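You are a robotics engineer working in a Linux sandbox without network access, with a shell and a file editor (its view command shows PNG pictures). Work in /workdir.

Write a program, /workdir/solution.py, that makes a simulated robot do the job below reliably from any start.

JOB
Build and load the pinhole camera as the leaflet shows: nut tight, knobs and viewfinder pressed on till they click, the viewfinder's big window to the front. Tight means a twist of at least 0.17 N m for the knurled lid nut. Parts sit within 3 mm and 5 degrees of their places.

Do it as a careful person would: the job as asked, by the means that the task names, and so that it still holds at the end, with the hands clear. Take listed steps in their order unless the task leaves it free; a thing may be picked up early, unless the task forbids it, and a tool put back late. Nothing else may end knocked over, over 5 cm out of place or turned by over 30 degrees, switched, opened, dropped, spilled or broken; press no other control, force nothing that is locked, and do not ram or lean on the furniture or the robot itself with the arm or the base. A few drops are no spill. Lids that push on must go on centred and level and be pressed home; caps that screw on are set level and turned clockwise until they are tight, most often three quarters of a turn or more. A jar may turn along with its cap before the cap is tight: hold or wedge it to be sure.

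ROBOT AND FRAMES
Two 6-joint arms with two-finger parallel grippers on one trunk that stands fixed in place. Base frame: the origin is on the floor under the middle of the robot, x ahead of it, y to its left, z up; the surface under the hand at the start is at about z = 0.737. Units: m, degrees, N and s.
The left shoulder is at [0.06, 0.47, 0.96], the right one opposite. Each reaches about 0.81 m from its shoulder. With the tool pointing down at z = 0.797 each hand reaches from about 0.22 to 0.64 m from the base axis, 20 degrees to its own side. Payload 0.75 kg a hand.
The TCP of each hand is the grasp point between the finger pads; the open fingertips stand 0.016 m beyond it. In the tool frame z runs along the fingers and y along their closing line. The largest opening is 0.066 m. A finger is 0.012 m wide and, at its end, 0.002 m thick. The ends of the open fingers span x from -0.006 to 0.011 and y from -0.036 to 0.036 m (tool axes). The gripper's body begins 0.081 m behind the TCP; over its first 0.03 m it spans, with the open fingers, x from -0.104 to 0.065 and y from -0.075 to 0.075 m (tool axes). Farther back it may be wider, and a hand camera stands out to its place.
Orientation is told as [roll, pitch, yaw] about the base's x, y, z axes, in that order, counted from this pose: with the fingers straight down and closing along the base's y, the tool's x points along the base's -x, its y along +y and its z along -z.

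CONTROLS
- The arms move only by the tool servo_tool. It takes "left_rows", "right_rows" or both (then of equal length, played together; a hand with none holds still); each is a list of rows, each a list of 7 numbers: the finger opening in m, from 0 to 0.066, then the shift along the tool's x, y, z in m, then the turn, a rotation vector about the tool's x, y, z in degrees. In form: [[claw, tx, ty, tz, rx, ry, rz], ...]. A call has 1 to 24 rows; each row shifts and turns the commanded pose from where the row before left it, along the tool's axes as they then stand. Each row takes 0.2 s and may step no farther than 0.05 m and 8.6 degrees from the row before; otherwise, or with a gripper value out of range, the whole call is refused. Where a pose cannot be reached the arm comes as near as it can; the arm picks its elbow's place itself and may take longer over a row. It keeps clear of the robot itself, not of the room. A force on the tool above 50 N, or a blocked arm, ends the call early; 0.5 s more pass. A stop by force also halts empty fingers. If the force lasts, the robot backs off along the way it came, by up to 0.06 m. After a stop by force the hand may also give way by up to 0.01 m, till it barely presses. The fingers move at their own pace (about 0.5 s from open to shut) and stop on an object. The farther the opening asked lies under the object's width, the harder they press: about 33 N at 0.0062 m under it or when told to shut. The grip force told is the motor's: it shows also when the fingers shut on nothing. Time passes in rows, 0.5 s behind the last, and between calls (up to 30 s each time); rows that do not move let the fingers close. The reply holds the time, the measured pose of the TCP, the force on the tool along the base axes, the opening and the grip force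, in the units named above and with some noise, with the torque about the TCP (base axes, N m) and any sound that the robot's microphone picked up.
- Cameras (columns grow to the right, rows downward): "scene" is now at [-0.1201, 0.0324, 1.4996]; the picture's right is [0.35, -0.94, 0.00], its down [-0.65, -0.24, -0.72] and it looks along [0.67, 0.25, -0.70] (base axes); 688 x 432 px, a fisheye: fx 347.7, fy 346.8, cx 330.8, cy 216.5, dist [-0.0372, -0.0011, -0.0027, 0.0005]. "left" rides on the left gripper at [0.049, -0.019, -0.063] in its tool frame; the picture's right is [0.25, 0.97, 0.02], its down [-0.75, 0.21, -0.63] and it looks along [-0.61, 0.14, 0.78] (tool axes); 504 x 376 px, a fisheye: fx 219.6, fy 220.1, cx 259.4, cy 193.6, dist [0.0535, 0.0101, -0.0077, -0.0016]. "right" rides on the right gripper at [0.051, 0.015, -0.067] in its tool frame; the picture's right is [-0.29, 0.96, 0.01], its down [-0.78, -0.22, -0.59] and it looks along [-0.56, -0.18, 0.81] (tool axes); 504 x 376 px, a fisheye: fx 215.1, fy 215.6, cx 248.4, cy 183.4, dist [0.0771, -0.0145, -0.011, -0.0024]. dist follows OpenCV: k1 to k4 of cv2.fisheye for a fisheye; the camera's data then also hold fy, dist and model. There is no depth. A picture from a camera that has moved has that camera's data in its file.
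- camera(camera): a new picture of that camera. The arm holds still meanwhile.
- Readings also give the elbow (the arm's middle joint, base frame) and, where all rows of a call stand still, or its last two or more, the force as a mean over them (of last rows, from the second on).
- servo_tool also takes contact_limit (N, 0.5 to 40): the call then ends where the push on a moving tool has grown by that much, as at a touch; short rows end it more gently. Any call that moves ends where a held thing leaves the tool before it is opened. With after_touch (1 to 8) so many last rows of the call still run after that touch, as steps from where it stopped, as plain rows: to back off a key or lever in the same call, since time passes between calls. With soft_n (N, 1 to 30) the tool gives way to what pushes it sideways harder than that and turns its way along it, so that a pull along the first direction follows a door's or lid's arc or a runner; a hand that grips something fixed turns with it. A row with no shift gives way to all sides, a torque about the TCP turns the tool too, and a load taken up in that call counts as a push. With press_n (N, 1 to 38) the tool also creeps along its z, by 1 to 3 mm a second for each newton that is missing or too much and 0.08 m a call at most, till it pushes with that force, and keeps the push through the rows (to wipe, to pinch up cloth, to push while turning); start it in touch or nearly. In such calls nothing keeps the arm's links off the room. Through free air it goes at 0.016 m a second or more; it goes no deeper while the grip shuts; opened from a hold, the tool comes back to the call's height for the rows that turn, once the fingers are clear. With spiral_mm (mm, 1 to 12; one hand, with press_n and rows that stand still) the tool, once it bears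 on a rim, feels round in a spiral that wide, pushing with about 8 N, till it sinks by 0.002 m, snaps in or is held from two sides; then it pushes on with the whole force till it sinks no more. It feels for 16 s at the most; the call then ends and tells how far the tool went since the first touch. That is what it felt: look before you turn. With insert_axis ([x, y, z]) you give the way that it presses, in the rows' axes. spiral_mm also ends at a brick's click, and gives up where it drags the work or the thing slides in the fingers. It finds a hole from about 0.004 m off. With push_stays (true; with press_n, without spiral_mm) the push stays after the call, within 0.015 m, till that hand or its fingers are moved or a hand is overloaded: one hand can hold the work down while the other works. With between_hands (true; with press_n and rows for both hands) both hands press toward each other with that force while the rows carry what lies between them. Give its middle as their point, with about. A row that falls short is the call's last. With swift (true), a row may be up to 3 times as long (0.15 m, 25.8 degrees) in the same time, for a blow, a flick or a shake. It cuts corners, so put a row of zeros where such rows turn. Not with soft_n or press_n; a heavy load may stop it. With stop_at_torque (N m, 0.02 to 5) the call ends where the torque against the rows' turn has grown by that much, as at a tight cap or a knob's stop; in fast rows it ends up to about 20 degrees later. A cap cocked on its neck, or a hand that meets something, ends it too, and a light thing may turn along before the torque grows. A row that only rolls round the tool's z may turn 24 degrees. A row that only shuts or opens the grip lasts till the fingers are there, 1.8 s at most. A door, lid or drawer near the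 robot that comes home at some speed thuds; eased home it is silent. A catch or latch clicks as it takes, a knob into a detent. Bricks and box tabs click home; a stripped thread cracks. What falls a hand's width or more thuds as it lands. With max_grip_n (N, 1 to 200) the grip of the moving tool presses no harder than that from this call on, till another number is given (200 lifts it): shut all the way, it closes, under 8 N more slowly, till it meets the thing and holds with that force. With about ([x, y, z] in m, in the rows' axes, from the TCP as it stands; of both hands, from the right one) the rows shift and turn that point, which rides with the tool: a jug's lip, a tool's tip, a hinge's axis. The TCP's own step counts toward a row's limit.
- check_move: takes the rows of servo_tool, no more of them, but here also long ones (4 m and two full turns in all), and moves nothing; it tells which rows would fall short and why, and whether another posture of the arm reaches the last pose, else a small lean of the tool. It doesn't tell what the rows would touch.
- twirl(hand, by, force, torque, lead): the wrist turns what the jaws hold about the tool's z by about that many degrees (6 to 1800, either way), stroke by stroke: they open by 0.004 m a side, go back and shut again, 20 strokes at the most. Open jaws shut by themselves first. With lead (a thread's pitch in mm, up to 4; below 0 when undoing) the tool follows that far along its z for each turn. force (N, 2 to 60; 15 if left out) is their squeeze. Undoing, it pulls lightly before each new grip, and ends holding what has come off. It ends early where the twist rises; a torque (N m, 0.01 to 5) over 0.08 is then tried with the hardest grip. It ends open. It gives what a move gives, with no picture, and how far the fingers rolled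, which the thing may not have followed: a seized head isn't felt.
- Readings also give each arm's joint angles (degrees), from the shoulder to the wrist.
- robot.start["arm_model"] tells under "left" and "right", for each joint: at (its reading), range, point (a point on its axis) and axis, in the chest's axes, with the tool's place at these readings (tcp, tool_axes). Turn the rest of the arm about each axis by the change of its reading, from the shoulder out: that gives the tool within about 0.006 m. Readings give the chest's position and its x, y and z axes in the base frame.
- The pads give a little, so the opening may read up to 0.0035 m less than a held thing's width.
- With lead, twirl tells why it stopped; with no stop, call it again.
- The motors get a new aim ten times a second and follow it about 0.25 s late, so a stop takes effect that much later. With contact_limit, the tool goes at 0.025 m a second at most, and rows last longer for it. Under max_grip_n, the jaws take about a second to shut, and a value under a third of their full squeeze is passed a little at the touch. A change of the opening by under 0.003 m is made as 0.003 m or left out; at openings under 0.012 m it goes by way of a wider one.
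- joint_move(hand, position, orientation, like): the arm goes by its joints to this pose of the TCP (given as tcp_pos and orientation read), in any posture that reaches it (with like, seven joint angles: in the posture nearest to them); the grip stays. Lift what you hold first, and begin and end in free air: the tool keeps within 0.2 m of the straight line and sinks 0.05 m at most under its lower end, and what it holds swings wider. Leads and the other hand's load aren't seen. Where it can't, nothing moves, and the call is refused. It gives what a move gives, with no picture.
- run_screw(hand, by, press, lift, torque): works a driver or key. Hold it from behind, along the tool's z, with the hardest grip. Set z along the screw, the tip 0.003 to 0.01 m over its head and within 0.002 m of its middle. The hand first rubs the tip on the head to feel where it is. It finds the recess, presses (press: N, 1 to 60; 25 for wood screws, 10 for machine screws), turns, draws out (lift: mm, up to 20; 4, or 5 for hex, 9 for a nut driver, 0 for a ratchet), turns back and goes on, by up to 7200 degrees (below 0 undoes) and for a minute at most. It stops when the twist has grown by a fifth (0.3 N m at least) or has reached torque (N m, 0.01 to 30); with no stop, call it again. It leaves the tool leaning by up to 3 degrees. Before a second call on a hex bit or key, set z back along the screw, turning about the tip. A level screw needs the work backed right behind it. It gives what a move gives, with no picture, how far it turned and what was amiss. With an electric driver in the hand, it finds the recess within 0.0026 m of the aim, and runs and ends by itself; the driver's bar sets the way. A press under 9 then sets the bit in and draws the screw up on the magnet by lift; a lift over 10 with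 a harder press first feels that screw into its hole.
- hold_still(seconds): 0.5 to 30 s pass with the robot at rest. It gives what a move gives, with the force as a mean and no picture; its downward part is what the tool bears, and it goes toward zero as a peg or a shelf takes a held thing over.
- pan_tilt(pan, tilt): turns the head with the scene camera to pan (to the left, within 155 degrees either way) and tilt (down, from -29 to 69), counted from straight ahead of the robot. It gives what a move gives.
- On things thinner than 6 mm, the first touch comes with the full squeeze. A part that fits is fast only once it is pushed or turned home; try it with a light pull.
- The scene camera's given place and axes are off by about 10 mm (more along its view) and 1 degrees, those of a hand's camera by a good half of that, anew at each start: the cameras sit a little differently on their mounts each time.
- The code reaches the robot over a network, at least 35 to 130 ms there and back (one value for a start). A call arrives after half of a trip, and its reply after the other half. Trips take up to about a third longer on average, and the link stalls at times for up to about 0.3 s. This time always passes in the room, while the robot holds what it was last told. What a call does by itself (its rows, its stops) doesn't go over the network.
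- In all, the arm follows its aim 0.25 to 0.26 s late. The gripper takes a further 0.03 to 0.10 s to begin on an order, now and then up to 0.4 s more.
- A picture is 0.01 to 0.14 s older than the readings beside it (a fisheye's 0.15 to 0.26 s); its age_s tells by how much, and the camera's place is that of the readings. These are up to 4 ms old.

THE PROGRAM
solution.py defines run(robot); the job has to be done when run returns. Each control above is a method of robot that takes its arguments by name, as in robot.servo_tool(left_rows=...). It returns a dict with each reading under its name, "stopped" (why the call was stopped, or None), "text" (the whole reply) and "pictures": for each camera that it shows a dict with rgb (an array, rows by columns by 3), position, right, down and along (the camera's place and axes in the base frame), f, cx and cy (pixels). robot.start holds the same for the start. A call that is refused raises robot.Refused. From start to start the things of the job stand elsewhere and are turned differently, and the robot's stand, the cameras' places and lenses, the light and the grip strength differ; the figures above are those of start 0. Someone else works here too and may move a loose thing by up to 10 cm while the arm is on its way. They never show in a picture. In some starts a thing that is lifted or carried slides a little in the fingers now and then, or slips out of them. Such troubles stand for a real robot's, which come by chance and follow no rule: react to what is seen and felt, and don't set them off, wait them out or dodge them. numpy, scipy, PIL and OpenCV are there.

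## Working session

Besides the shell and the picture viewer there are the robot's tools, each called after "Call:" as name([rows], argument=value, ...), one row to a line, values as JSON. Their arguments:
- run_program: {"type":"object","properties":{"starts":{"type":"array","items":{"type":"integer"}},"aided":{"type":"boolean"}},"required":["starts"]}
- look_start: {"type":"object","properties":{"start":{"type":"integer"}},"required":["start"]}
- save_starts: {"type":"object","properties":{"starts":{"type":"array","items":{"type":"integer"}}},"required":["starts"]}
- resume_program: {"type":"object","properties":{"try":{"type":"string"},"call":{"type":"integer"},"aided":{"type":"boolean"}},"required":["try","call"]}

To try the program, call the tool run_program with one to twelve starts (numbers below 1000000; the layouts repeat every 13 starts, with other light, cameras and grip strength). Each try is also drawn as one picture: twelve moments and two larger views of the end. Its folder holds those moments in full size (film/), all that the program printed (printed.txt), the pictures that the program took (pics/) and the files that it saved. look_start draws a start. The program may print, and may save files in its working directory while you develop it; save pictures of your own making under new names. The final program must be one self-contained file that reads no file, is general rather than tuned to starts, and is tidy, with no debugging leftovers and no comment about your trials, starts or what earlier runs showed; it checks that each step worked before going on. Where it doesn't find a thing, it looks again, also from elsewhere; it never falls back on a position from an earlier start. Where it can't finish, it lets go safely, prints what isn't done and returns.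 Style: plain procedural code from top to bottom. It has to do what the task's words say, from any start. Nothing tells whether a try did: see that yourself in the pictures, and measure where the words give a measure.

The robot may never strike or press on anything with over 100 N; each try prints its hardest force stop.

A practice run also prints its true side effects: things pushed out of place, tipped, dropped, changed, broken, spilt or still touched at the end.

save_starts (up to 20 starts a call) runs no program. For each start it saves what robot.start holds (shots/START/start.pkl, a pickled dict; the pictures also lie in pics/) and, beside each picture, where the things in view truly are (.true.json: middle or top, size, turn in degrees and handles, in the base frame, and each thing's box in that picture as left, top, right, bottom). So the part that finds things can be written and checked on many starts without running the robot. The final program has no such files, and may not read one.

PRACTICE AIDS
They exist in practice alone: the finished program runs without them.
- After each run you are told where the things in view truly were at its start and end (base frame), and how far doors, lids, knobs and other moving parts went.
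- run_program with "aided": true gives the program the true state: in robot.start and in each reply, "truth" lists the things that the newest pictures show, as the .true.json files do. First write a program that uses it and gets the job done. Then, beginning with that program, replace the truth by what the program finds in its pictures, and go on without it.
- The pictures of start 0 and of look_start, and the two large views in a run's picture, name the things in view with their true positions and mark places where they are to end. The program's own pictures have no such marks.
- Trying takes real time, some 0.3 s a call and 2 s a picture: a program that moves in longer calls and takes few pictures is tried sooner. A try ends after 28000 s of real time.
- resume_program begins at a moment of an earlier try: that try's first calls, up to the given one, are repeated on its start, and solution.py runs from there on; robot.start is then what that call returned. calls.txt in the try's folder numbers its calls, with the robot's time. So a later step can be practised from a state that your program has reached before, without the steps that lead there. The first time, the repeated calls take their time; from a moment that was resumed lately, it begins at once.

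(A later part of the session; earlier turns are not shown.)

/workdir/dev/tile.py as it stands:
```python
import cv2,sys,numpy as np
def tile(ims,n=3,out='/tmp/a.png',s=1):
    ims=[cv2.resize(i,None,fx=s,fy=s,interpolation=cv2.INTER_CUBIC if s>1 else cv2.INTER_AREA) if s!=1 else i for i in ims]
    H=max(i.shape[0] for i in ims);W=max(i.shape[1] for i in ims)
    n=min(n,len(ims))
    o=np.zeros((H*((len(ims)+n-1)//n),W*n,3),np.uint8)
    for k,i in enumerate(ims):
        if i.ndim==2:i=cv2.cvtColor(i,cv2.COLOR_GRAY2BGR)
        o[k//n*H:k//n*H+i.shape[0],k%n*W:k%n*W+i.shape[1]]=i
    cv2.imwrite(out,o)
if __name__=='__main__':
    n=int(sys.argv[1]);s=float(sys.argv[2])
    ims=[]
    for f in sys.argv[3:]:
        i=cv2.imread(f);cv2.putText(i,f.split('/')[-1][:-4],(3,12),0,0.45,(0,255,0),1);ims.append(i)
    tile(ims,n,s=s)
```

View /tmp/inside058.png

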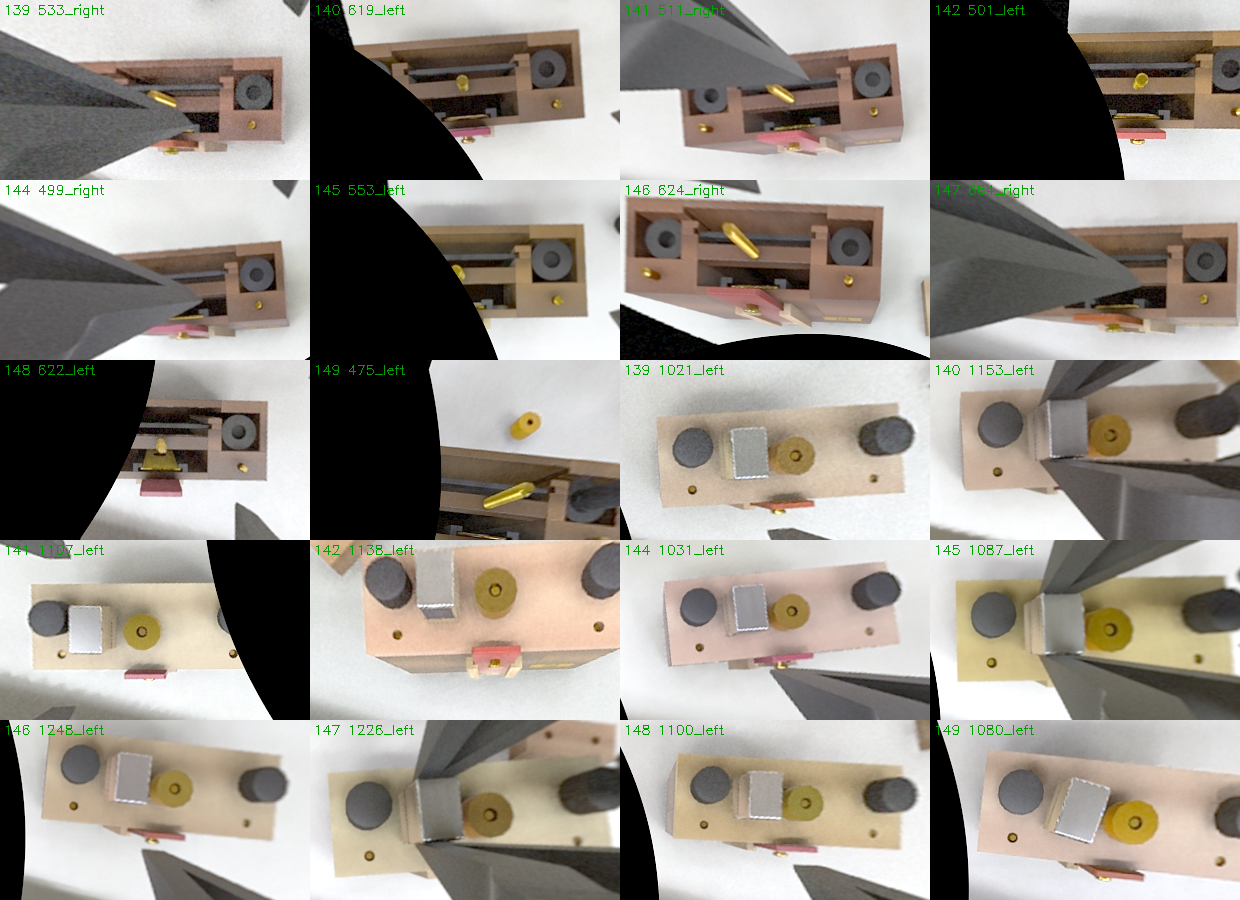

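```bash
cd /workdir && tail -75 runs/058_start149/calls.txt | cut -c1-220; ls runs/058_start149/pics | tail -40 | tr '\n' ' '; cat dev/seq.py
```

```text
941 1836.2 s servo_tool
942 1837.6 s servo_tool
943 1839.2 s servo_tool
944 1843.4 s servo_tool
945 1844.8 s servo_tool
946 1846.1 s servo_tool
947 1847.5 s servo_tool
948 1848.9 s servo_tool
949 1850.5 s servo_tool
950 1851.8 s servo_tool
951 1853.2 s servo_tool
952 1854.6 s servo_tool
953 1855.8 s servo_tool
954 1856.8 s servo_tool
955 1861.2 s servo_tool
956 1866.7 s servo_tool
957 1868.1 s servo_tool
958 1869.5 s servo_tool
959 1869.5 s camera
960 1875.2 s servo_tool
961 1877.0 s servo_tool
962 1877.1 s camera
963 1882.9 s servo_tool
964 1886.1 s servo_tool
965 1886.2 s camera
966 1887.9 s servo_tool
967 1889.3 s servo_tool
968 1890.6 s servo_tool
969 1892.0 s servo_tool
970 1893.4 s servo_tool
971 1894.8 s servo_tool
972 1897.0 s servo_tool
973 1898.4 s servo_tool
974 1898.4 s camera
975 1900.3 s servo_tool
976 1900.4 s camera
977 1906.1 s servo_tool
978 1909.3 s servo_tool
979 1910.7 s servo_tool
980 1910.8 s camera
981 1916.6 s servo_tool
982 1918.2 s servo_tool
983 1919.6 s servo_tool
984 1920.9 s servo_tool
985 1922.3 s servo_tool
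986 1923.7 s servo_tool
987 1925.1 s servo_tool
988 1926.5 s servo_tool
989 1927.8 s servo_tool
990 1929.2 s servo_tool
991 1931.6 s servo_tool
992 1932.8 s servo_tool
993 1934.3 s servo_tool
994 1935.5 s servo_tool
995 1936.9 s servo_tool
996 1937.9 s servo_tool
997 1940.7 s servo_tool
998 1941.9 s servo_tool
999 1941.9 s camera
1000 1943.4 s servo_tool
1001 1946.8 s servo_tool
1002 1948.1 s servo_tool
1003 1949.5 s servo_tool
1004 1950.9 s servo_tool
1005 1952.7 s servo_tool
1006 1954.1 s servo_tool
1007 1955.5 s servo_tool
1008 1956.8 s servo_tool
1009 1958.2 s servo_tool
1010 1959.6 s servo_tool
1011 1961.8 s servo_tool
1012 1965.0 s servo_tool
1013 1966.3 s servo_tool
1014 1966.4 s camera
1015 1971.4 s servo_tool
892_right.json 892_right.png 896_left.json 896_left.png 899_left.json 899_left.png 904_right.json 904_right.png 906_left.json 906_left.png 909_left.json 909_left.png 923_right.json 923_right.png 925_right.json 925_right.png 927_right.json 927_right.png 941_right.json 941_right.png 944_right.json 944_right.png 946_left.json 946_left.png 949_left.json 949_left.png 966_right.json 966_right.png 968_left.json 968_left.png 971_left.json 971_left.png 986_right.json 986_right.png 991_left.json 991_left.png 993_left.json 993_left.png 996_left.json 996_left.png # seq.py RUN_START t0 t1 [step]: the program's pictures between two robot times
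import sys,glob,os,cv2,numpy as np
sys.path.insert(0,'/workdir/dev')
from tile import tile
d='/workdir/runs/'+sys.argv[1].replace('_','_start')
calls=[l.split() for l in open(d+'/calls.txt') if 'camera' in l]
fs=sorted([f for f in glob.glob(d+'/pics/*.png') if not os.path.basename(f).startswith('000')],key=lambda f:int(os.path.basename(f).split('_')[0]))
sel=[(c,f) for c,f in zip(calls,fs) if float(sys.argv[2])<=float(c[1])<=float(sys.argv[3])][::int(sys.argv[4]) if len(sys.argv)>4 else 1]
print(len(calls),len(fs),len(sel))
ims=[]
for c,f in sel[:30]:
    i=cv2.imread(f)[::-1,::-1];i=(255*(i/255.)**.65).astype(np.uint8).copy()
    cv2.putText(i,'%s c%s %ss'%(os.path.basename(f)[:-4],c[0],c[1]),(3,22),0,.75,(0,255,0),2);ims.append(i)
tile(ims,5,s=.55)
```

```bash
cd /workdir && sed -n 1,213p src/j_seat.py
```

```text
# ---------------------------------------------------------------- guiding a held part into its seat

def likeliest(fits, pose, steps, weight):
    """The best of some fits, counting against each how many steps it lies from the expected pose."""
    return max(fits, key=lambda fit: fit["share"] - weight * length(np.linalg.solve(steps, gap(pose, fit["pose"]))) ** 2)


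def body_in(job, view):
    """The body's pose as one view shows it, or None."""
    body = job["places"]["body"]
    steps = freedom(body, (3, 3, 2), (0.5, 0.5, 2), TOP * MM * Z)
    close_by = fit_edges([view], job["shapes"]["body"], body, steps, surroundings(job, "body"), (4, 3, 2))
    found = likeliest([refit(job, [view], "body", body, steps), close_by], body, steps, 0.006)
    return found["pose"] if found["share"] > SEEN and found["count"] * found["share"] > 70 else None


def against_body(job, hand, views):
    """Place the body by some views, and shift each view so that it agrees with that place. Needs two views that show it.

    If none of two or more does, the body is taken as missing."""
    before = job["places"]["body"]
    seen = [(view, body) for view in views if view for body in [body_in(job, view)] if body is not None]
    if not seen and sum(view is not None for view in views) > 1:
        forget(job, "body")
    if len(seen) < 2:
        return []
    weights = [10 if view["camera"] == hand else 1 for view, _ in seen]
    job["places"]["body"] = moved(before, np.average([gap(before, body) for _, body in seen], 0, weights))
    return [{**view, "pose": job["places"]["body"] @ inv(body) @ view["pose"]} for view, body in seen]


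def sight(job, hand, point):
    """Measure how the held part lies against the body, in two pictures that the other hand takes from different sides."""
    arm, other = job[hand], OTHER[hand]
    outward = heading(point - SHOULDER[other])
    now = heading(point - apply(tool_pose(job, other), job[other]["mount"][:3, 3]))
    bearings = sorted((outward + SIDE[other] * side * DEG for side in (-10, 70)), key=lambda bearing: abs(wrap(bearing - now)))
    views = [snap(job, hand)] if arm["width"] > 0.012 else []
    views += [look_at(job, other, point, 0.15, 30 * DEG, bearing, (), 0.016) for bearing in bearings]
    views = against_body(job, hand, views)
    if not views:
        note("  sight: too few views")
        return False
    tool = tool_pose(job, hand)
    pose = tool @ arm["held"]
    spin = 0.15 if arm["holds"] == "finder" else 1      # the pads square this small part better than a picture shows it
    steps = freedom(pose, (2, 2, 2), (2.5, 3, spin), apply(inv(arm["held"]), PAD), tool[:3, :3])
    fits = [refit(job, views, arm["holds"], pose, share * steps, 0.65, tries) for share, tries in ((0.3, 1), (1, 16))]
    found = likeliest(fits, pose, steps, 0.004)
    note("  sight", len(views), found["share"], gap(arm["held"], inv(tool) @ found["pose"]) / UNITS)
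    if found["share"] > SEEN:
        arm["held"] = inv(tool) @ found["pose"]
    return found["share"] > SEEN


def tool_for(job, hand, seat, height):
    """The tool pose that holds the part at a height over its seat."""
    return job["places"]["body"] @ shift(height * Z) @ seat @ inv(job[hand]["held"])


def rub(job, hand, goal, point, spread, depth, tries=10):
    """Bear lightly on what is under a point of the tool and rub about till it has sunk by a depth. Gives whether it has."""
    sink(job, hand, landing(job, hand, goal, point)[0] + depth + 2.3 * MM)
    for attempt in range(tries + 1):
        height, miss, slopes = landing(job, hand, goal, point)
        note("   rub", height / MM, (miss / UNITS)[[0, 1, 5]], job[hand]["torques"][1])
        if height < -depth or attempt == tries:
            return height < -depth
        step = wrist_step(slopes, miss + job["dice"].uniform(-1.7, 1.7, 6) * spread * (1 + attempt / 10) * (1, 1, 0, 0, 0, 20))
        step += np.sign(step) * job["dice"].uniform(0.1 * DEG, 0.35 * DEG, 6)
        step[1] = -(height + depth + 2.3 * MM + 0.2 * MM * attempt) / slopes[2, 1]
        drive(job, hand, [job[hand]["q"] + step], joints=step != 0, free=False)


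def feel_in(job, hand, goal, height, spread):
    """Land the held part from a height on the mouth of its seat, a few times till it drops in. Gives whether it did.

    A reel swivels in the fingers when its foot is dragged, so it is rubbed less."""
    point, rubs = job[hand]["held"][:3, 3], 2 if job[hand]["holds"] in REELS else 8
    for number in range(3):
        aim = moved(goal, job["dice"].normal(size=6) * spread * min(0.4 + number, 2) * (1, 1, 0, 0, 0, 5))
        settle(job, hand, aim, point, 0.5 * MM, height, 0.5 * height, 18)
        note("   hover", landing(job, hand, goal, point)[0] / MM, landing(job, hand, goal, point)[1] / UNITS)
        if rub(job, hand, aim, point, spread, 2.2 * MM, rubs):
            return True
        sink(job, hand, landing(job, hand, goal, point)[0] - height)
    return False


def fish_out(job, name):
    """Pinch the top of a slide that stands in the rear chamber, beside the stud, and lift it out. Gives whether the hand holds it.

    One finger slides in over the back wall's rim. Where the slide leans on that wall, the first pass draws it forward."""
    perch = inv(job["places"]["body"]) @ job["places"][name]
    raised = {**job, "places": {**job["places"], name: shift(0.015 * Z) @ job["places"][name]}}
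    plan = plan_grasp(raised, name, lambda _, grasp: 9 * lean_of(perch @ grasp["pose"]) + abs(abs(apply(perch, grasp["pinch"])[0]) - 0.018) * 200)
    forget(job, name)
    if not plan:
        return False
    hand, pinch = plan["hand"], apply(perch, plan["pinch"])
    tool = shift(np.clip(pinch, (-0.02, 0, 0), (0.02, 0.017, 1)) - pinch) @ perch @ plan["pose"]
    make_way(job, hand)
    views = look_round(job, hand, angles_for(job, hand, shift(0.05 * Z) @ job["places"]["body"] @ tool))
    if not against_body(job, hand, views):
        return False
    goals = [job["places"]["body"] @ shift(-ahead * MM * Y) @ tool for ahead in range(8)]
    for _ in range(4):
        set_claw(job, hand, 0.008)
        settle(job, hand, goals[0], PAD, 0.7 * MM, 0.016, 3 * MM)
        if any(rub(job, hand, goal, PAD, 0.3 * MM, -6.5 * MM, 1) for goal in goals):
            sink(job, hand, landing(job, hand, goals[0], PAD)[0] + MM)
            if close_on(job, hand, name, plan, job["places"]["body"] @ perch):
                lift_off(job, hand, name, job["places"]["body"] @ perch)
                return update_held(job, [snap(job, hand)], hand)
        rise(job, hand, clearing_lift(job, hand))
    set_claw(job, hand, OPEN)
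    return False


def off_seat(job, hand, seat):
    """The step from its seat to where the held part is, in the body's axes."""
    return gap(seat, inv(job["places"]["body"]) @ tool_pose(job, hand) @ job[hand]["held"])


def clicked(job):
    """Whether the part in work has been heard to click home, and not to pop out since."""
    return max(job["sounds"].rfind("snap"), job["sounds"].rfind("click")) > job["sounds"].rfind("pop")


def enter(job, hand, seat):
    """Carry the held part to its seat, or lift it out of that, and get its foot in. Gives whether it is seen or heard to be in."""
    arm, name = job[hand], job[hand]["holds"]
    entries = np.array(SEATS[name][1]) * job["scale"] * MM
    mouth = apply(job["places"]["body"], seat[:3, 3] + (entries[0] + 0.008) * Z)
    job["sounds"] = ""
    for attempt in range(4):
        off = off_seat(job, hand, seat)
        if length(off[:2]) < 0.015 and not rise(job, hand, entries[0] + 0.012 - off[2]) and name == "nut":
            return relax(job, hand)                     # its thread has caught already
        make_way(job, hand)
        if not travel(job, hand, angles_for(job, hand, tool_for(job, hand, seat, entries[0] + 0.014), 5 * DEG)) or not still_holds(job, hand):
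            break
        settle(job, hand, tool_for(job, hand, seat, entries[0]), arm["held"][:3, 3], 3 * MM, 11 * MM, 4 * MM)
        if sight(job, hand, mouth):
            if best_seating(job, hand, name, grasp_of(job, hand), 5 * DEG)[1] is None:
                break
            settle(job, hand, tool_for(job, hand, seat, entries[0]), arm["held"][:3, 3], 2 * MM, 10 * MM, 4 * MM)
            if all(feel_in(job, hand, tool_for(job, hand, seat, entry), height * MM, (0.3 + 0.2 * attempt) * MM)
                   for entry, height in zip(entries, (6, 4.2))):
                sink(job, hand, off_seat(job, hand, seat)[2] - entries[-1] + 7 * MM)
                if name in PRESSED_ON and clicked(job) or seen_in(job, hand, seat, mouth, entries[-1]):
                    return True
        if "body" not in job["places"] or attempt == 3:
            forget(job, "body")
            break
    return False


def seen_in(job, hand, seat, mouth, entry):
    """Whether a new look shows the held part in line with its seat and well below the height at which it enters."""
    sight(job, hand, mouth)
    if "body" not in job["places"] or not still_holds(job, hand):
        return False
    off = off_seat(job, hand, seat)
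    note("  entered", off / UNITS, entry / MM)
    return length(off[:2]) < 4 * MM and length(off[3:5]) < 6 * DEG and off[2] < entry - min(3.5 * MM, 0.3 * entry)


def lower(job, hand, seat, height):
    """Slide the held part down to a height over its seat, rubbing where it sticks. Gives whether it got there."""
    start = off_seat(job, hand, seat)[2]
    for level in np.linspace(start, height, int(abs(start - height) / 0.011) + 2)[1:]:
        glide(job, hand, tool_for(job, hand, seat, level), 0.003, free=False)
        note("  lower", level / MM, off_seat(job, hand, seat) / UNITS, job[hand]["torques"][1])
        if off_seat(job, hand, seat)[2] > level + 5 * MM:
            if not rub(job, hand, tool_for(job, hand, seat, level + 5 * MM), job[hand]["held"][:3, 3], 0.5 * MM, 0):
                return False
    return True


def touch_top(job, hand, name, tool, offset=0 * X):
    """Set the fingertips lightly on a part that was let go in its seat, or whose top is off that by some offset.

    Gives their pose if the part were in line and just too high."""
    top = np.array(SEATS[name][0]) * job["scale"] * MM + (job["shapes"][name]["high"] + 3.5 * MM) * Z
    aside = 16 * MM * np.sign(apply(inv(job["places"]["body"]), SHOULDER[hand])[0]) * X * (name == "mask")
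    lowest = PAD - 5 * MM * np.clip(6 * tool[2, 0], -1, 1) * X
    goal = shift(apply(job["places"]["body"], top + aside) - apply(tool, lowest)) @ tool
    aim = shift(job["places"]["body"][:3, :3] @ offset) @ goal
    glide(job, hand, shift(7 * MM * Z) @ aim, 0.004, free=False)
    settle(job, hand, aim, PAD, MM, 6 * MM, 4 * MM, 6)
    sink(job, hand, landing(job, hand, goal, PAD)[0] + 4 * MM)
    return goal


def press(job, hand, most):
    """Push straight down with the fingertips, harder and harder, till something clicks or a force is read. Then ease off."""
    arm = job[hand]
    start = arm["aim_q"]
    lead = -arm_jacobian(hand, arm["q"] + arm["offsets"], PAD)[2] / STIFFNESS
    for force in range(3, most + 6, 3):
        went = send(job, hand, [start + lead * force] * 3, 0.006)
        note("   press", force, job["reading"].get(hand + "_mean force"), apply(inv(job["places"]["body"]) @ tool_pose(job, hand), PAD) / MM)
        if clicked(job) or not went or job["reading"][hand + "_mean force"][2] > most:
            break
    send(job, hand, [start + lead] * 3, 0.006)


def clearing_lift(job, hand):
    """How far the fingertips have to rise to be well clear of the body."""
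    return max(0.02, below_stud(job, apply(tool_pose(job, hand), PAD)[2]))
```

```bash
cd /workdir && cat src/b_shapes.py src/e_look.py; cat build.py; ls dev
```

```text
# ---------------------------------------------------------------- the kit's shapes, in mm at nominal size

PAINTS = {                      # colour relative to the table top
    "table": (0.92, 0.92, 0.92), "wood": (0.44, 0.32, 0.23), "hollow": (0.06, 0.04, 0.02), "brass": (0.6, 0.43, 0.12),
    "pale": (0.73, 0.6, 0.47), "steel": (0.25, 0.24, 0.24), "black": (0.18, 0.18, 0.18), "yellow": (0.79, 0.62, 0.14),
    "green": (0.25, 0.4, 0.29), "red": (0.5, 0.19, 0.17), "beech": (0.86, 0.71, 0.53), "oak": (0.68, 0.54, 0.37),
    "chrome": (0.7, 0.7, 0.7), "polished": (0.55, 0.38, 0.1), "shade": (0.26, 0.18, 0.08), "print": (0.6, 0.55, 0.5),
}
COLOURS = np.array(list(PAINTS.values()))
BLACK, HOLLOW, RED, CHROME, *LIGHT_WOODS = (list(PAINTS).index(paint) for paint in ("black", "hollow", "red", "chrome", "oak", "beech"))
GLOSSY = [list(PAINTS).index(paint) for paint in ("chrome", "polished", "print")] + LIGHT_WOODS     # these may look dark or light
TONE_SPREADS = np.array([(0.6, 0.12 + 0.2 * (r - g) / r, 0.12 + 0.3 * (g - b) / g) for r, g, b in COLOURS])
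TONE_SPREADS[[RED, *GLOSSY[:3]]] = (0.6, 0.25, 0.3), (1.2, 0.2, 0.2), (1.5, 0.25, 0.5), (1.0, 0.3, 0.4)
EDGE_NOISE = 0.35               # pixels
SEEN, SURE = 0.45, 0.65         # shares of an outline that have to be found
TOP = 72.0                      # the body's rim
FLOOR = 5.3                     # of the body's chambers
LID = 8.0                       # the lid's thickness


def box(x0, x1, y0, y1, z0, z1, paint):
    return [(None, (x0, y0, z0), (x1, y1, z1), paint)]


def rod(x, y, radius, z0, z1, paint):
    return [(2, (x - radius, y - radius, z0), (x + radius, y + radius, z1), paint)]


def boss(z, radius, y0, y1, paint):
    return [(1, (-radius, y0, z - radius), (radius, y1, z + radius), paint)]


def opening(x0, x1, y0, y1, paint="hollow", layer=1):
    return box(x0, x1, y0, y1, TOP - 1, TOP + 0.02 * layer, paint)


def lid_hole(x, y, radius):
    return rod(x, y, radius, -0.02, LID + 0.02, "shade")


def mirrored(solids):
    return solids + [(axis, (-hi[0], *lo[1:]), (-lo[0], *hi[1:]), paint) for axis, lo, hi, paint in solids]


REEL_ENDS = rod(0, 0, 12.45, 0, 2, "black") + rod(0, 0, 12.45, 60, 62, "black") + rod(0, 0, 5.3, 61, 62.02, "hollow")
SOLIDS = {
    "body": box(-75, 75, -28, 28, 1.4, TOP, "wood") + opening(-33, 33, -22.9, -7.15) + opening(-33, 33, 2.15, 23)
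    + rod(0, -2.5, 2.9, TOP, 90.1, "brass") + box(31, 65.4, -28.3, -27, 15.4, 27.4, "brass")
    + mirrored(opening(42.6, 69.67, -7.5, 19.5) + opening(32, 42, 15.15, 23) + opening(41, 43, 15.15, 19.5)
               + opening(32, 35.56, 7.55, 11.47) + rod(56.35, -18.2, 1.8, TOP, 77.7, "brass")
               + opening(15.5, 19.1, -22.9, -17, "steel", 2) + opening(12.45, 16, -20.05, -17, "steel", 2)
               + box(14.1, 18, -35.8, -28, 16.1, 62.2, "pale") + box(10.6, 15, -35.8, -33.1, 16.1, 62.2, "pale")),
    "film": REEL_ENDS + rod(0, 0, 11.7, 2, 60, "yellow") + rod(0, 0, 11.8, 21.5, 40.5, "green"),
    "spool": REEL_ENDS + rod(0, 0, 6.4, 2, 60, "black"),
    "mask": mirrored(box(28.4, 35, -1.5, 1.5, 0, 64, "black")) + box(-35, 35, -1.5, 1.5, 60.5, 64, "black")
    + box(-35, 35, -1.5, 1.5, 0, 3.5, "black"),
    "plate": box(-15, 15, -0.8, 0.8, 0, 64, "brass") + boss(32, 5.8, -1, 1, "black"),
    "shutter": box(-13, 13, -2, 2, 0, 68, "red") + boss(51.6, 3.8, -7, -2, "brass"),
    "lid": box(-75, 75, -28, 28, 0, LID, "beech") + rod(-29, 0, 3.3, LID, 13, "brass") + lid_hole(0, -2.55, 3.2)
    + mirrored(lid_hole(56, 5.85, 3.5) + lid_hole(56, -18.1, 2.55)),
    "nut": rod(0, 0, 10.85, 0, 11, "polished") + rod(0, 0, 3.2, -0.02, 11.02, "hollow"),
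    "knob": rod(0, 0, 3.2, 0, 15, "chrome") + rod(0, 0, 7, 15, 17.7, "black") + rod(0, 0, 10.85, 17.7, 28, "black"),
    "finder": box(-8.85, 8.85, -13, 13, 7.7, 21, "chrome") + box(-8.8, 8.8, -12.9, 12.9, 0, 7.7, "chrome")
    + box(-7.5, 7.5, -13.2, -12, 8.8, 19.3, "black") + boss(13.8, 3.1, 12, 13.2, "black"),
    "slide holder": box(-45, 45, -62, 62, 0, 16, "oak"),
    "knob holder": box(-42, 42, -18, 18, 0, 18, "oak"),
}
SOLIDS["second knob"] = SOLIDS["knob"]


def make_shape(solids, scale):
    """Solids in metres (boxes, and rods along an axis), with points along all their edges."""
    solids = [(axis, np.array(lo) * scale * MM, np.array(hi) * scale * MM, list(PAINTS).index(p)) for axis, lo, hi, p in solids]
    lows, highs = np.array([s[1] for s in solids]), np.array([s[2] for s in solids])
    low, high = lows.min(0), highs.max(0)
    spacing = float(np.clip(length(high - low) / 80, 0.8 * MM, 2 * MM))
    points, ways = [], []
    for axis, lo, hi, _ in solids:
        if axis is not None:
            along, radius = np.eye(3)[axis], (hi[0] - lo[0]) / 2
            a = np.linspace(0, 2 * np.pi, max(12, int(2 * np.pi * radius / spacing)), endpoint=False)[:, None]
            out = np.cos(a) * X + np.sin(a) * np.cross(along, X)
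            for sign in (-1, 1):
                points.append((lo + hi + sign * along * (hi - lo)) / 2 + radius * out)
                ways.append(np.cross(along, out))
            continue
        for k in range(3):
            count = int(np.ceil((hi[k] - lo[k]) / spacing))
            for first in (lo, hi):
                for second in (lo, hi):
                    p = np.zeros((count, 3))
                    p[:, k] = lo[k] + (np.arange(count) + 0.5) / count * (hi[k] - lo[k])
                    p[:, k - 1], p[:, k - 2] = first[k - 1], second[k - 2]
                    points.append(p)
                    ways.append(np.tile(np.eye(3)[k], (count, 1)))
    return {"solids": solids, "low": low, "high": high, "middle": (low + high) / 2, "radius": length(high - low) / 2 + MM,
            "centres": (lows + highs) / 2, "halves": (highs - lows) / 2, "round": np.array([s[0] == 2 for s in solids]),
            "spacing": spacing, "edge_points": np.vstack(points), "edge_ways": np.vstack(ways)}
# ---------------------------------------------------------------- taking pictures

OPEN = 0.066
FINGER_TIP = np.array([(-1.3, 0, 15.4), (8.5, 0, 15.4), (8.5, 2.0, 15.4), (-1.3, 2.0, 15.4)]) * MM   # y from the pad outwards
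FINGER_ROOT = np.array([(-28.4, 7.6, -60), (23.7, 7.6, -60), (23.7, 35.2, -60), (-28.4, 35.2, -60)]) * MM
KNUCKLE = np.array([(-30, 7, -110), (30, 36, -34)]) * MM
FINGER_EDGES = np.array([((-1.9, 0.17, 13.69), (-21.23, 5.58, -40)), ((0.2, 0, 15.45), (7.0, 0, 15.45)),
                         ((8.73, 2.5, 14.29), (15.65, 17.57, -20))]) * MM
WORK_AREA = np.array([(0.24, -0.62), (0.86, 0.62)])


def pixel_grid(image, step=1):
    return np.dstack(np.meshgrid(np.arange(0, image.shape[1], step), np.arange(0, image.shape[0], step)))


def in_work_area(points):
    return np.all((points[..., :2] > WORK_AREA[0]) & (points[..., :2] < WORK_AREA[1]), -1)


def finger_depth(view, mount, width):
    """How far away a hand's fingers are at each pixel (inf beside them), for a camera at a pose in the tool's frame."""
    ways = rays({**view, "pose": mount}, pixel_grid(view["rgb"], 2) + 0.5).astype(np.float32)
    depth = np.full(ways.shape[:2], np.inf)
    wedge = [(unit(np.cross(FINGER_ROOT[k] - FINGER_ROOT[k - 1], FINGER_TIP[k] - FINGER_ROOT[k])), FINGER_TIP[k]) for k in range(4)]
    wedge += [(Z, FINGER_TIP[0]), (-Z, FINGER_ROOT[0])]
    knuckle = [(sign * axis, corner) for sign, corner in zip((-1, 1), KNUCKLE) for axis in (X, Y, Z)]
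    knuckle[-1] = (unit((1, 0, 0.62)), np.array([16, 0, -20]) * MM)
    knuckle.append((unit((-1, 0, 1.1)), np.array([16, 0, -20]) * MM))
    for side in ((1, 1, 1), (1, -1, 1)):
        eye = mount[:3, 3] * side - Y * width / 2
        for faces in (wedge, knuckle):
            near, far = np.full(depth.shape, 6 * MM), np.full(depth.shape, 1.0)
            for normal, point in faces:
                speed = ways @ (normal * side) + 1e-9
                meets = ((point - eye) @ normal + 0.3 * MM) / speed
                near, far = np.where(speed < 0, np.maximum(near, meets), near), np.where(speed > 0, np.minimum(far, meets), far)
            depth = np.where(near < far, np.minimum(near, depth), depth)
    return ndimage.minimum_filter(np.kron(depth, np.ones((2, 2))), 3)[:len(view["rgb"]), :view["rgb"].shape[1]]


def make_view(job, camera, picture):
    """A picture with its camera's best known pose, in colours relative to the table, and its usable pixels."""
    view = {key: picture[key] for key in ("f", "fy", "cx", "cy", "dist", "rgb")}
    axes = Rotation.from_matrix(np.column_stack([picture["right"], picture["down"], picture["along"]])).as_matrix()
    view.update(camera=camera, table=job["table"], pose=frame(*axes.T, picture["position"]))
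    rgb = view["rgb"].astype(np.float32)
    free = np.zeros(rgb.shape[:2], bool)
    free[2:-2, 2:-2] = True
    free &= np.linalg.norm(pixel_grid(rgb) - np.array(rgb.shape[1::-1]) / 2, axis=2) < rgb.shape[1] / 2 - 5
    view["fingers"] = np.full(free.shape, np.inf)
    if camera in HANDS:
        arm = job[camera]
        view.update(q=arm["q"], width=arm["width"])
        if arm["fingers_seen"]:
            view["pose"] = tool_pose(job, camera) @ arm["mount"]
            free &= np.isinf(finger_depth(view, arm["mount"], arm["width"]))
            view["fingers"] = finger_depth(view, inv(tool_pose(job, OTHER[camera])) @ view["pose"], job[OTHER[camera]]["width"])
    table = in_work_area(on_level(view, pixel_grid(rgb, 4), job["table"])) & free[::4, ::4]
    colours = rgb[::4, ::4][table if table.sum() > 300 else free[::4, ::4]]
    brightness = colours.min(1)
    white = np.median(colours[brightness >= 0.8 * np.percentile(brightness, 93)], 0)
    view.update(image=rgb / np.maximum(white, 10), free=free.astype(np.float32))
    return view


def snap(job, camera):
    return make_view(job, camera, job["robot"].camera(camera=camera)["pictures"][camera])


# ---------------------------------------------------------------- calibration

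def fit_fingers(view, mount):
    """The hand camera's pose on the tool, from the outline of the open fingers. Also gives the share found."""
    counts = (40, 8, 40)
    points = np.vstack([np.linspace(a, b, n) for (a, b), n in zip(FINGER_EDGES, counts)]) + Y * view["width"] / 2
    along = np.repeat(unit(FINGER_EDGES[:, 1] - FINGER_EDGES[:, 0]), counts, axis=0)
    inside = np.tile((0, view["width"] / 2 + 6 * MM, -5 * MM), (len(points), 1))
    points, along, inside = (np.vstack([a, a * (1, -1, 1)]) for a in (points, along, inside))
    spread = np.array([8 * MM, 8 * MM, 14 * MM, 0.4 * DEG, 0.4 * DEG, 0.4 * DEG])

    def seen_from(change):
        return {**view, "pose": mount @ moved(np.eye(4), change * spread)}

    def pixels_and_normals(change):
        trial = seen_from(change)
        pixels = project(trial, points)
        normals = unit(project(trial, points + 1e-4 * along) - pixels)[:, ::-1] * (1, -1)
        return pixels, normals * np.sign(np.sum((pixels - project(trial, inside)) * normals, 1))[:, None]

    results = []
    for guess in np.random.default_rng(0).normal(size=(80, 3)) * np.linspace(0, 1.3, 80)[:, None]:
        change = np.append(guess, np.zeros(3))
        for reach in (40, 25, 12, 6, 3):
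            pixels, normals = pixels_and_normals(change)
            place, strength = edge_peaks(view, pixels, normals, np.full((len(points), 3), 1.6), reach)
            pick = np.argmax(strength * np.exp(-(place / reach) ** 2), 1)
            place, strength = (a[np.arange(len(points)), pick] for a in (place, strength))
            goal = pixels + normals * place[:, None]
            change = least_squares(lambda c: np.append(np.sum((project(seen_from(c), points) - goal) * normals, 1) * strength, c / 2),
                                   change, loss="soft_l1", f_scale=reach / 8, max_nfev=10).x
        results.append((float(np.mean((np.abs(place) < 0.7) & (strength > 0.2))), seen_from(change)["pose"]))
        if results[-1][0] > 0.68:
            break
    return max(results, key=lambda result: result[0])


def note_body(job, view, found):
    """Keep a sighting of the body for the calibration."""
    to_camera = np.kron(np.eye(2), view["pose"][:3, :3].T)
    seen = inv(view["pose"]) @ found["pose"]
    swing = np.eye(6)
    swing[:3, 3:] = np.cross(np.eye(3), seen[:3, 3]).T
    doubt = to_camera @ np.linalg.inv(found["information"] + np.eye(6)) @ to_camera.T
    doubt += swing @ np.diag(np.repeat([0.25 * MM, 0.06 * DEG], 3) ** 2) @ swing.T
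    job["sightings"].append({"hand": view["camera"], "q": view["q"], "seen": seen, "scale": job["scale"],
                             "stand": job["stand"], "weights": np.linalg.cholesky(np.linalg.inv(doubt)).T})


def calibrate(job):
    """Fit the joints' offsets, the cameras' mounts, the kit's size and the table's height to all sightings of the body.

    Gives the misfit that is left, in units of the expected noise."""
    stands = sorted({s["stand"] for s in job["sightings"]})
    spread = np.concatenate([np.tile([*np.array([2, 0.6, 0.6, 4, 3, 4]) * DEG, *[0.5 * MM] * 3, *[0.2 * DEG] * 3], 2), [0.06, 0.03]])
    start = []
    for stand in stands:
        s = [s for s in job["sightings"] if s["stand"] == stand][-1]
        body = tool_pose(job, s["hand"], s["q"]) @ job[s["hand"]]["mount"] @ s["seen"]
        start += [body[0, 3], body[1, 3], heading(body[:, 0])]

    def unpack(x):
        values = x[:26] * spread
        arms = {hand: (v[:6], moved(job[hand]["finger_mount"], v[6:])) for hand, v in zip(HANDS, values[:24].reshape(2, 12))}
        bodies = {stand: shift(v[0], v[1], TABLE + values[25]) @ turn(Z * v[2]) for stand, v in zip(stands, x[26:].reshape(-1, 3))}
        return arms, 1 + values[24], bodies

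    def misfit(x):
        arms, scale, bodies = unpack(x)
        out = [x[:26]]
        for s in job["sightings"]:
            offsets, mount = arms[s["hand"]]
            expected = inv(arm_pose(s["hand"], s["q"] + offsets) @ mount) @ bodies[s["stand"]]
            expected[:3, 3] *= s["scale"] / scale
            out.append(s["weights"] @ gap(expected, s["seen"]))
        return np.concatenate(out)

    best = least_squares(misfit, np.concatenate([job["calibration"], start]), loss="soft_l1", f_scale=3, x_scale="jac", max_nfev=30)
    arms, scale, bodies = unpack(best.x)
    for hand in HANDS:
        job[hand]["offsets"], job[hand]["mount"] = arms[hand]
    job.update(calibration=best.x[:26], table=bodies[stands[-1]][2, 3])
    job["places"]["body"] = bodies[stands[-1]]
    set_scale(job, scale)
    return float(np.sqrt(np.mean(best.fun ** 2)))


def set_scale(job, scale):
    """Make all shapes at the kit's size; the body's includes the parts fitted on its outside."""
    body = SOLIDS["body"] + [(axis, np.add(low, SEATS[name][0]), np.add(high, SEATS[name][0]), paint)
                             for name in job["fitted"] if name not in INSIDE for axis, low, high, paint in SOLIDS[name]]
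    job.update(scale=scale, shapes={name: make_shape(solids, scale) for name, solids in {**SOLIDS, "body": body}.items()})
    job["shapes"]["leaflet"] = make_shape(box(-510, 510, -10, 30, -10, 735, "print"), job["leaflet"][3])


# ---------------------------------------------------------------- what the program knows

TABLE = 0.74                    # about the table's height; the calibration finds it
UNKNOWN_HEIGHT = 0.075          # the arms keep this far over the table while they search it


def new_job(robot):
    """Everything that the program knows about the robot and the kit."""
    job = {"robot": robot, "table": TABLE, "leaflet": (0.8, 0, 0, 0.42), "calibration": np.zeros(26), "sightings": [],
           "unknown_height": UNKNOWN_HEIGHT, "stand": 0, "places": {}, "last_seen": {}, "either_way": set(), "fitted": [],
           "forgotten": [], "not_found": 0, "searches": 0, "sounds": "", "dice": np.random.default_rng(0)}
    set_scale(job, 1.0)
    for hand in HANDS:
        job[hand] = {"offsets": np.zeros(6), "mount": np.eye(4), "fingers_seen": False, "claw": OPEN, "holds": None,
                     "lead": -SAG, "play": PLAY, "way": np.zeros(6)}
    take_reading(job, robot.start)
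    for hand in HANDS:
        view = make_view(job, hand, robot.start["pictures"][hand])
        mount = fit_fingers(view, inv(read_pose(robot.start, hand)) @ view["pose"])[1]
        job[hand].update(mount=mount, finger_mount=mount, fingers_seen=True)
        find_aim(job, hand)
    return job


import sys,glob
src=''.join(open(f).read().rstrip('\n')+'\n\n\n' for f in sorted(glob.glob('/workdir/src/*.py')))
if len(sys.argv)>1:
    src=src.replace('def run(robot)','def main(robot)')+open('/workdir/dev/harness.py').read()
    for f in sys.argv[1:]:
        if f!='dev': src+=open(f).read()
else:
    import re
    src='\n'.join(l for l in src.split('\n') if not re.match(r'\s*note\(',l)).rstrip('\n')+'\n'
compile(src,'solution.py','exec')
open('/workdir/solution.py','w').write(src);print(src.count('\n'),'lines')
G.pkl
aimdrift.py
base0.py
blob.py
bodyq.py
calls.py
cover.py
crop.py
dropped.py
ed.py
exp_collect.py
exp_common.py
exp_m1.py
exp_m2.py
fallen.py
gt.py
harness.py
holders.py
inject.py
inject2.py
inject3.py
inject4.py
inside.py
knobs.py
lands.py
leadtest.py
leadtest2.py
lies.py
lint.py
mkres.py
nut.py
onbody.py
parts.py
plot.py
pr.py
qs.py
raw.py
rubs.py
seq.py
show.py
slips.py
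sv.py
t_blobs.py
t_bodyin.py
t_drag.py
t_first.py
t_rec.py
t_steady.py
tile.py
trk.py
v.py
w.py
x_lift.py
zv.py
```

```bash
cd /workdir && python3 dev/seq.py 058_149 1770 1980
```

```text
154 154 13
```

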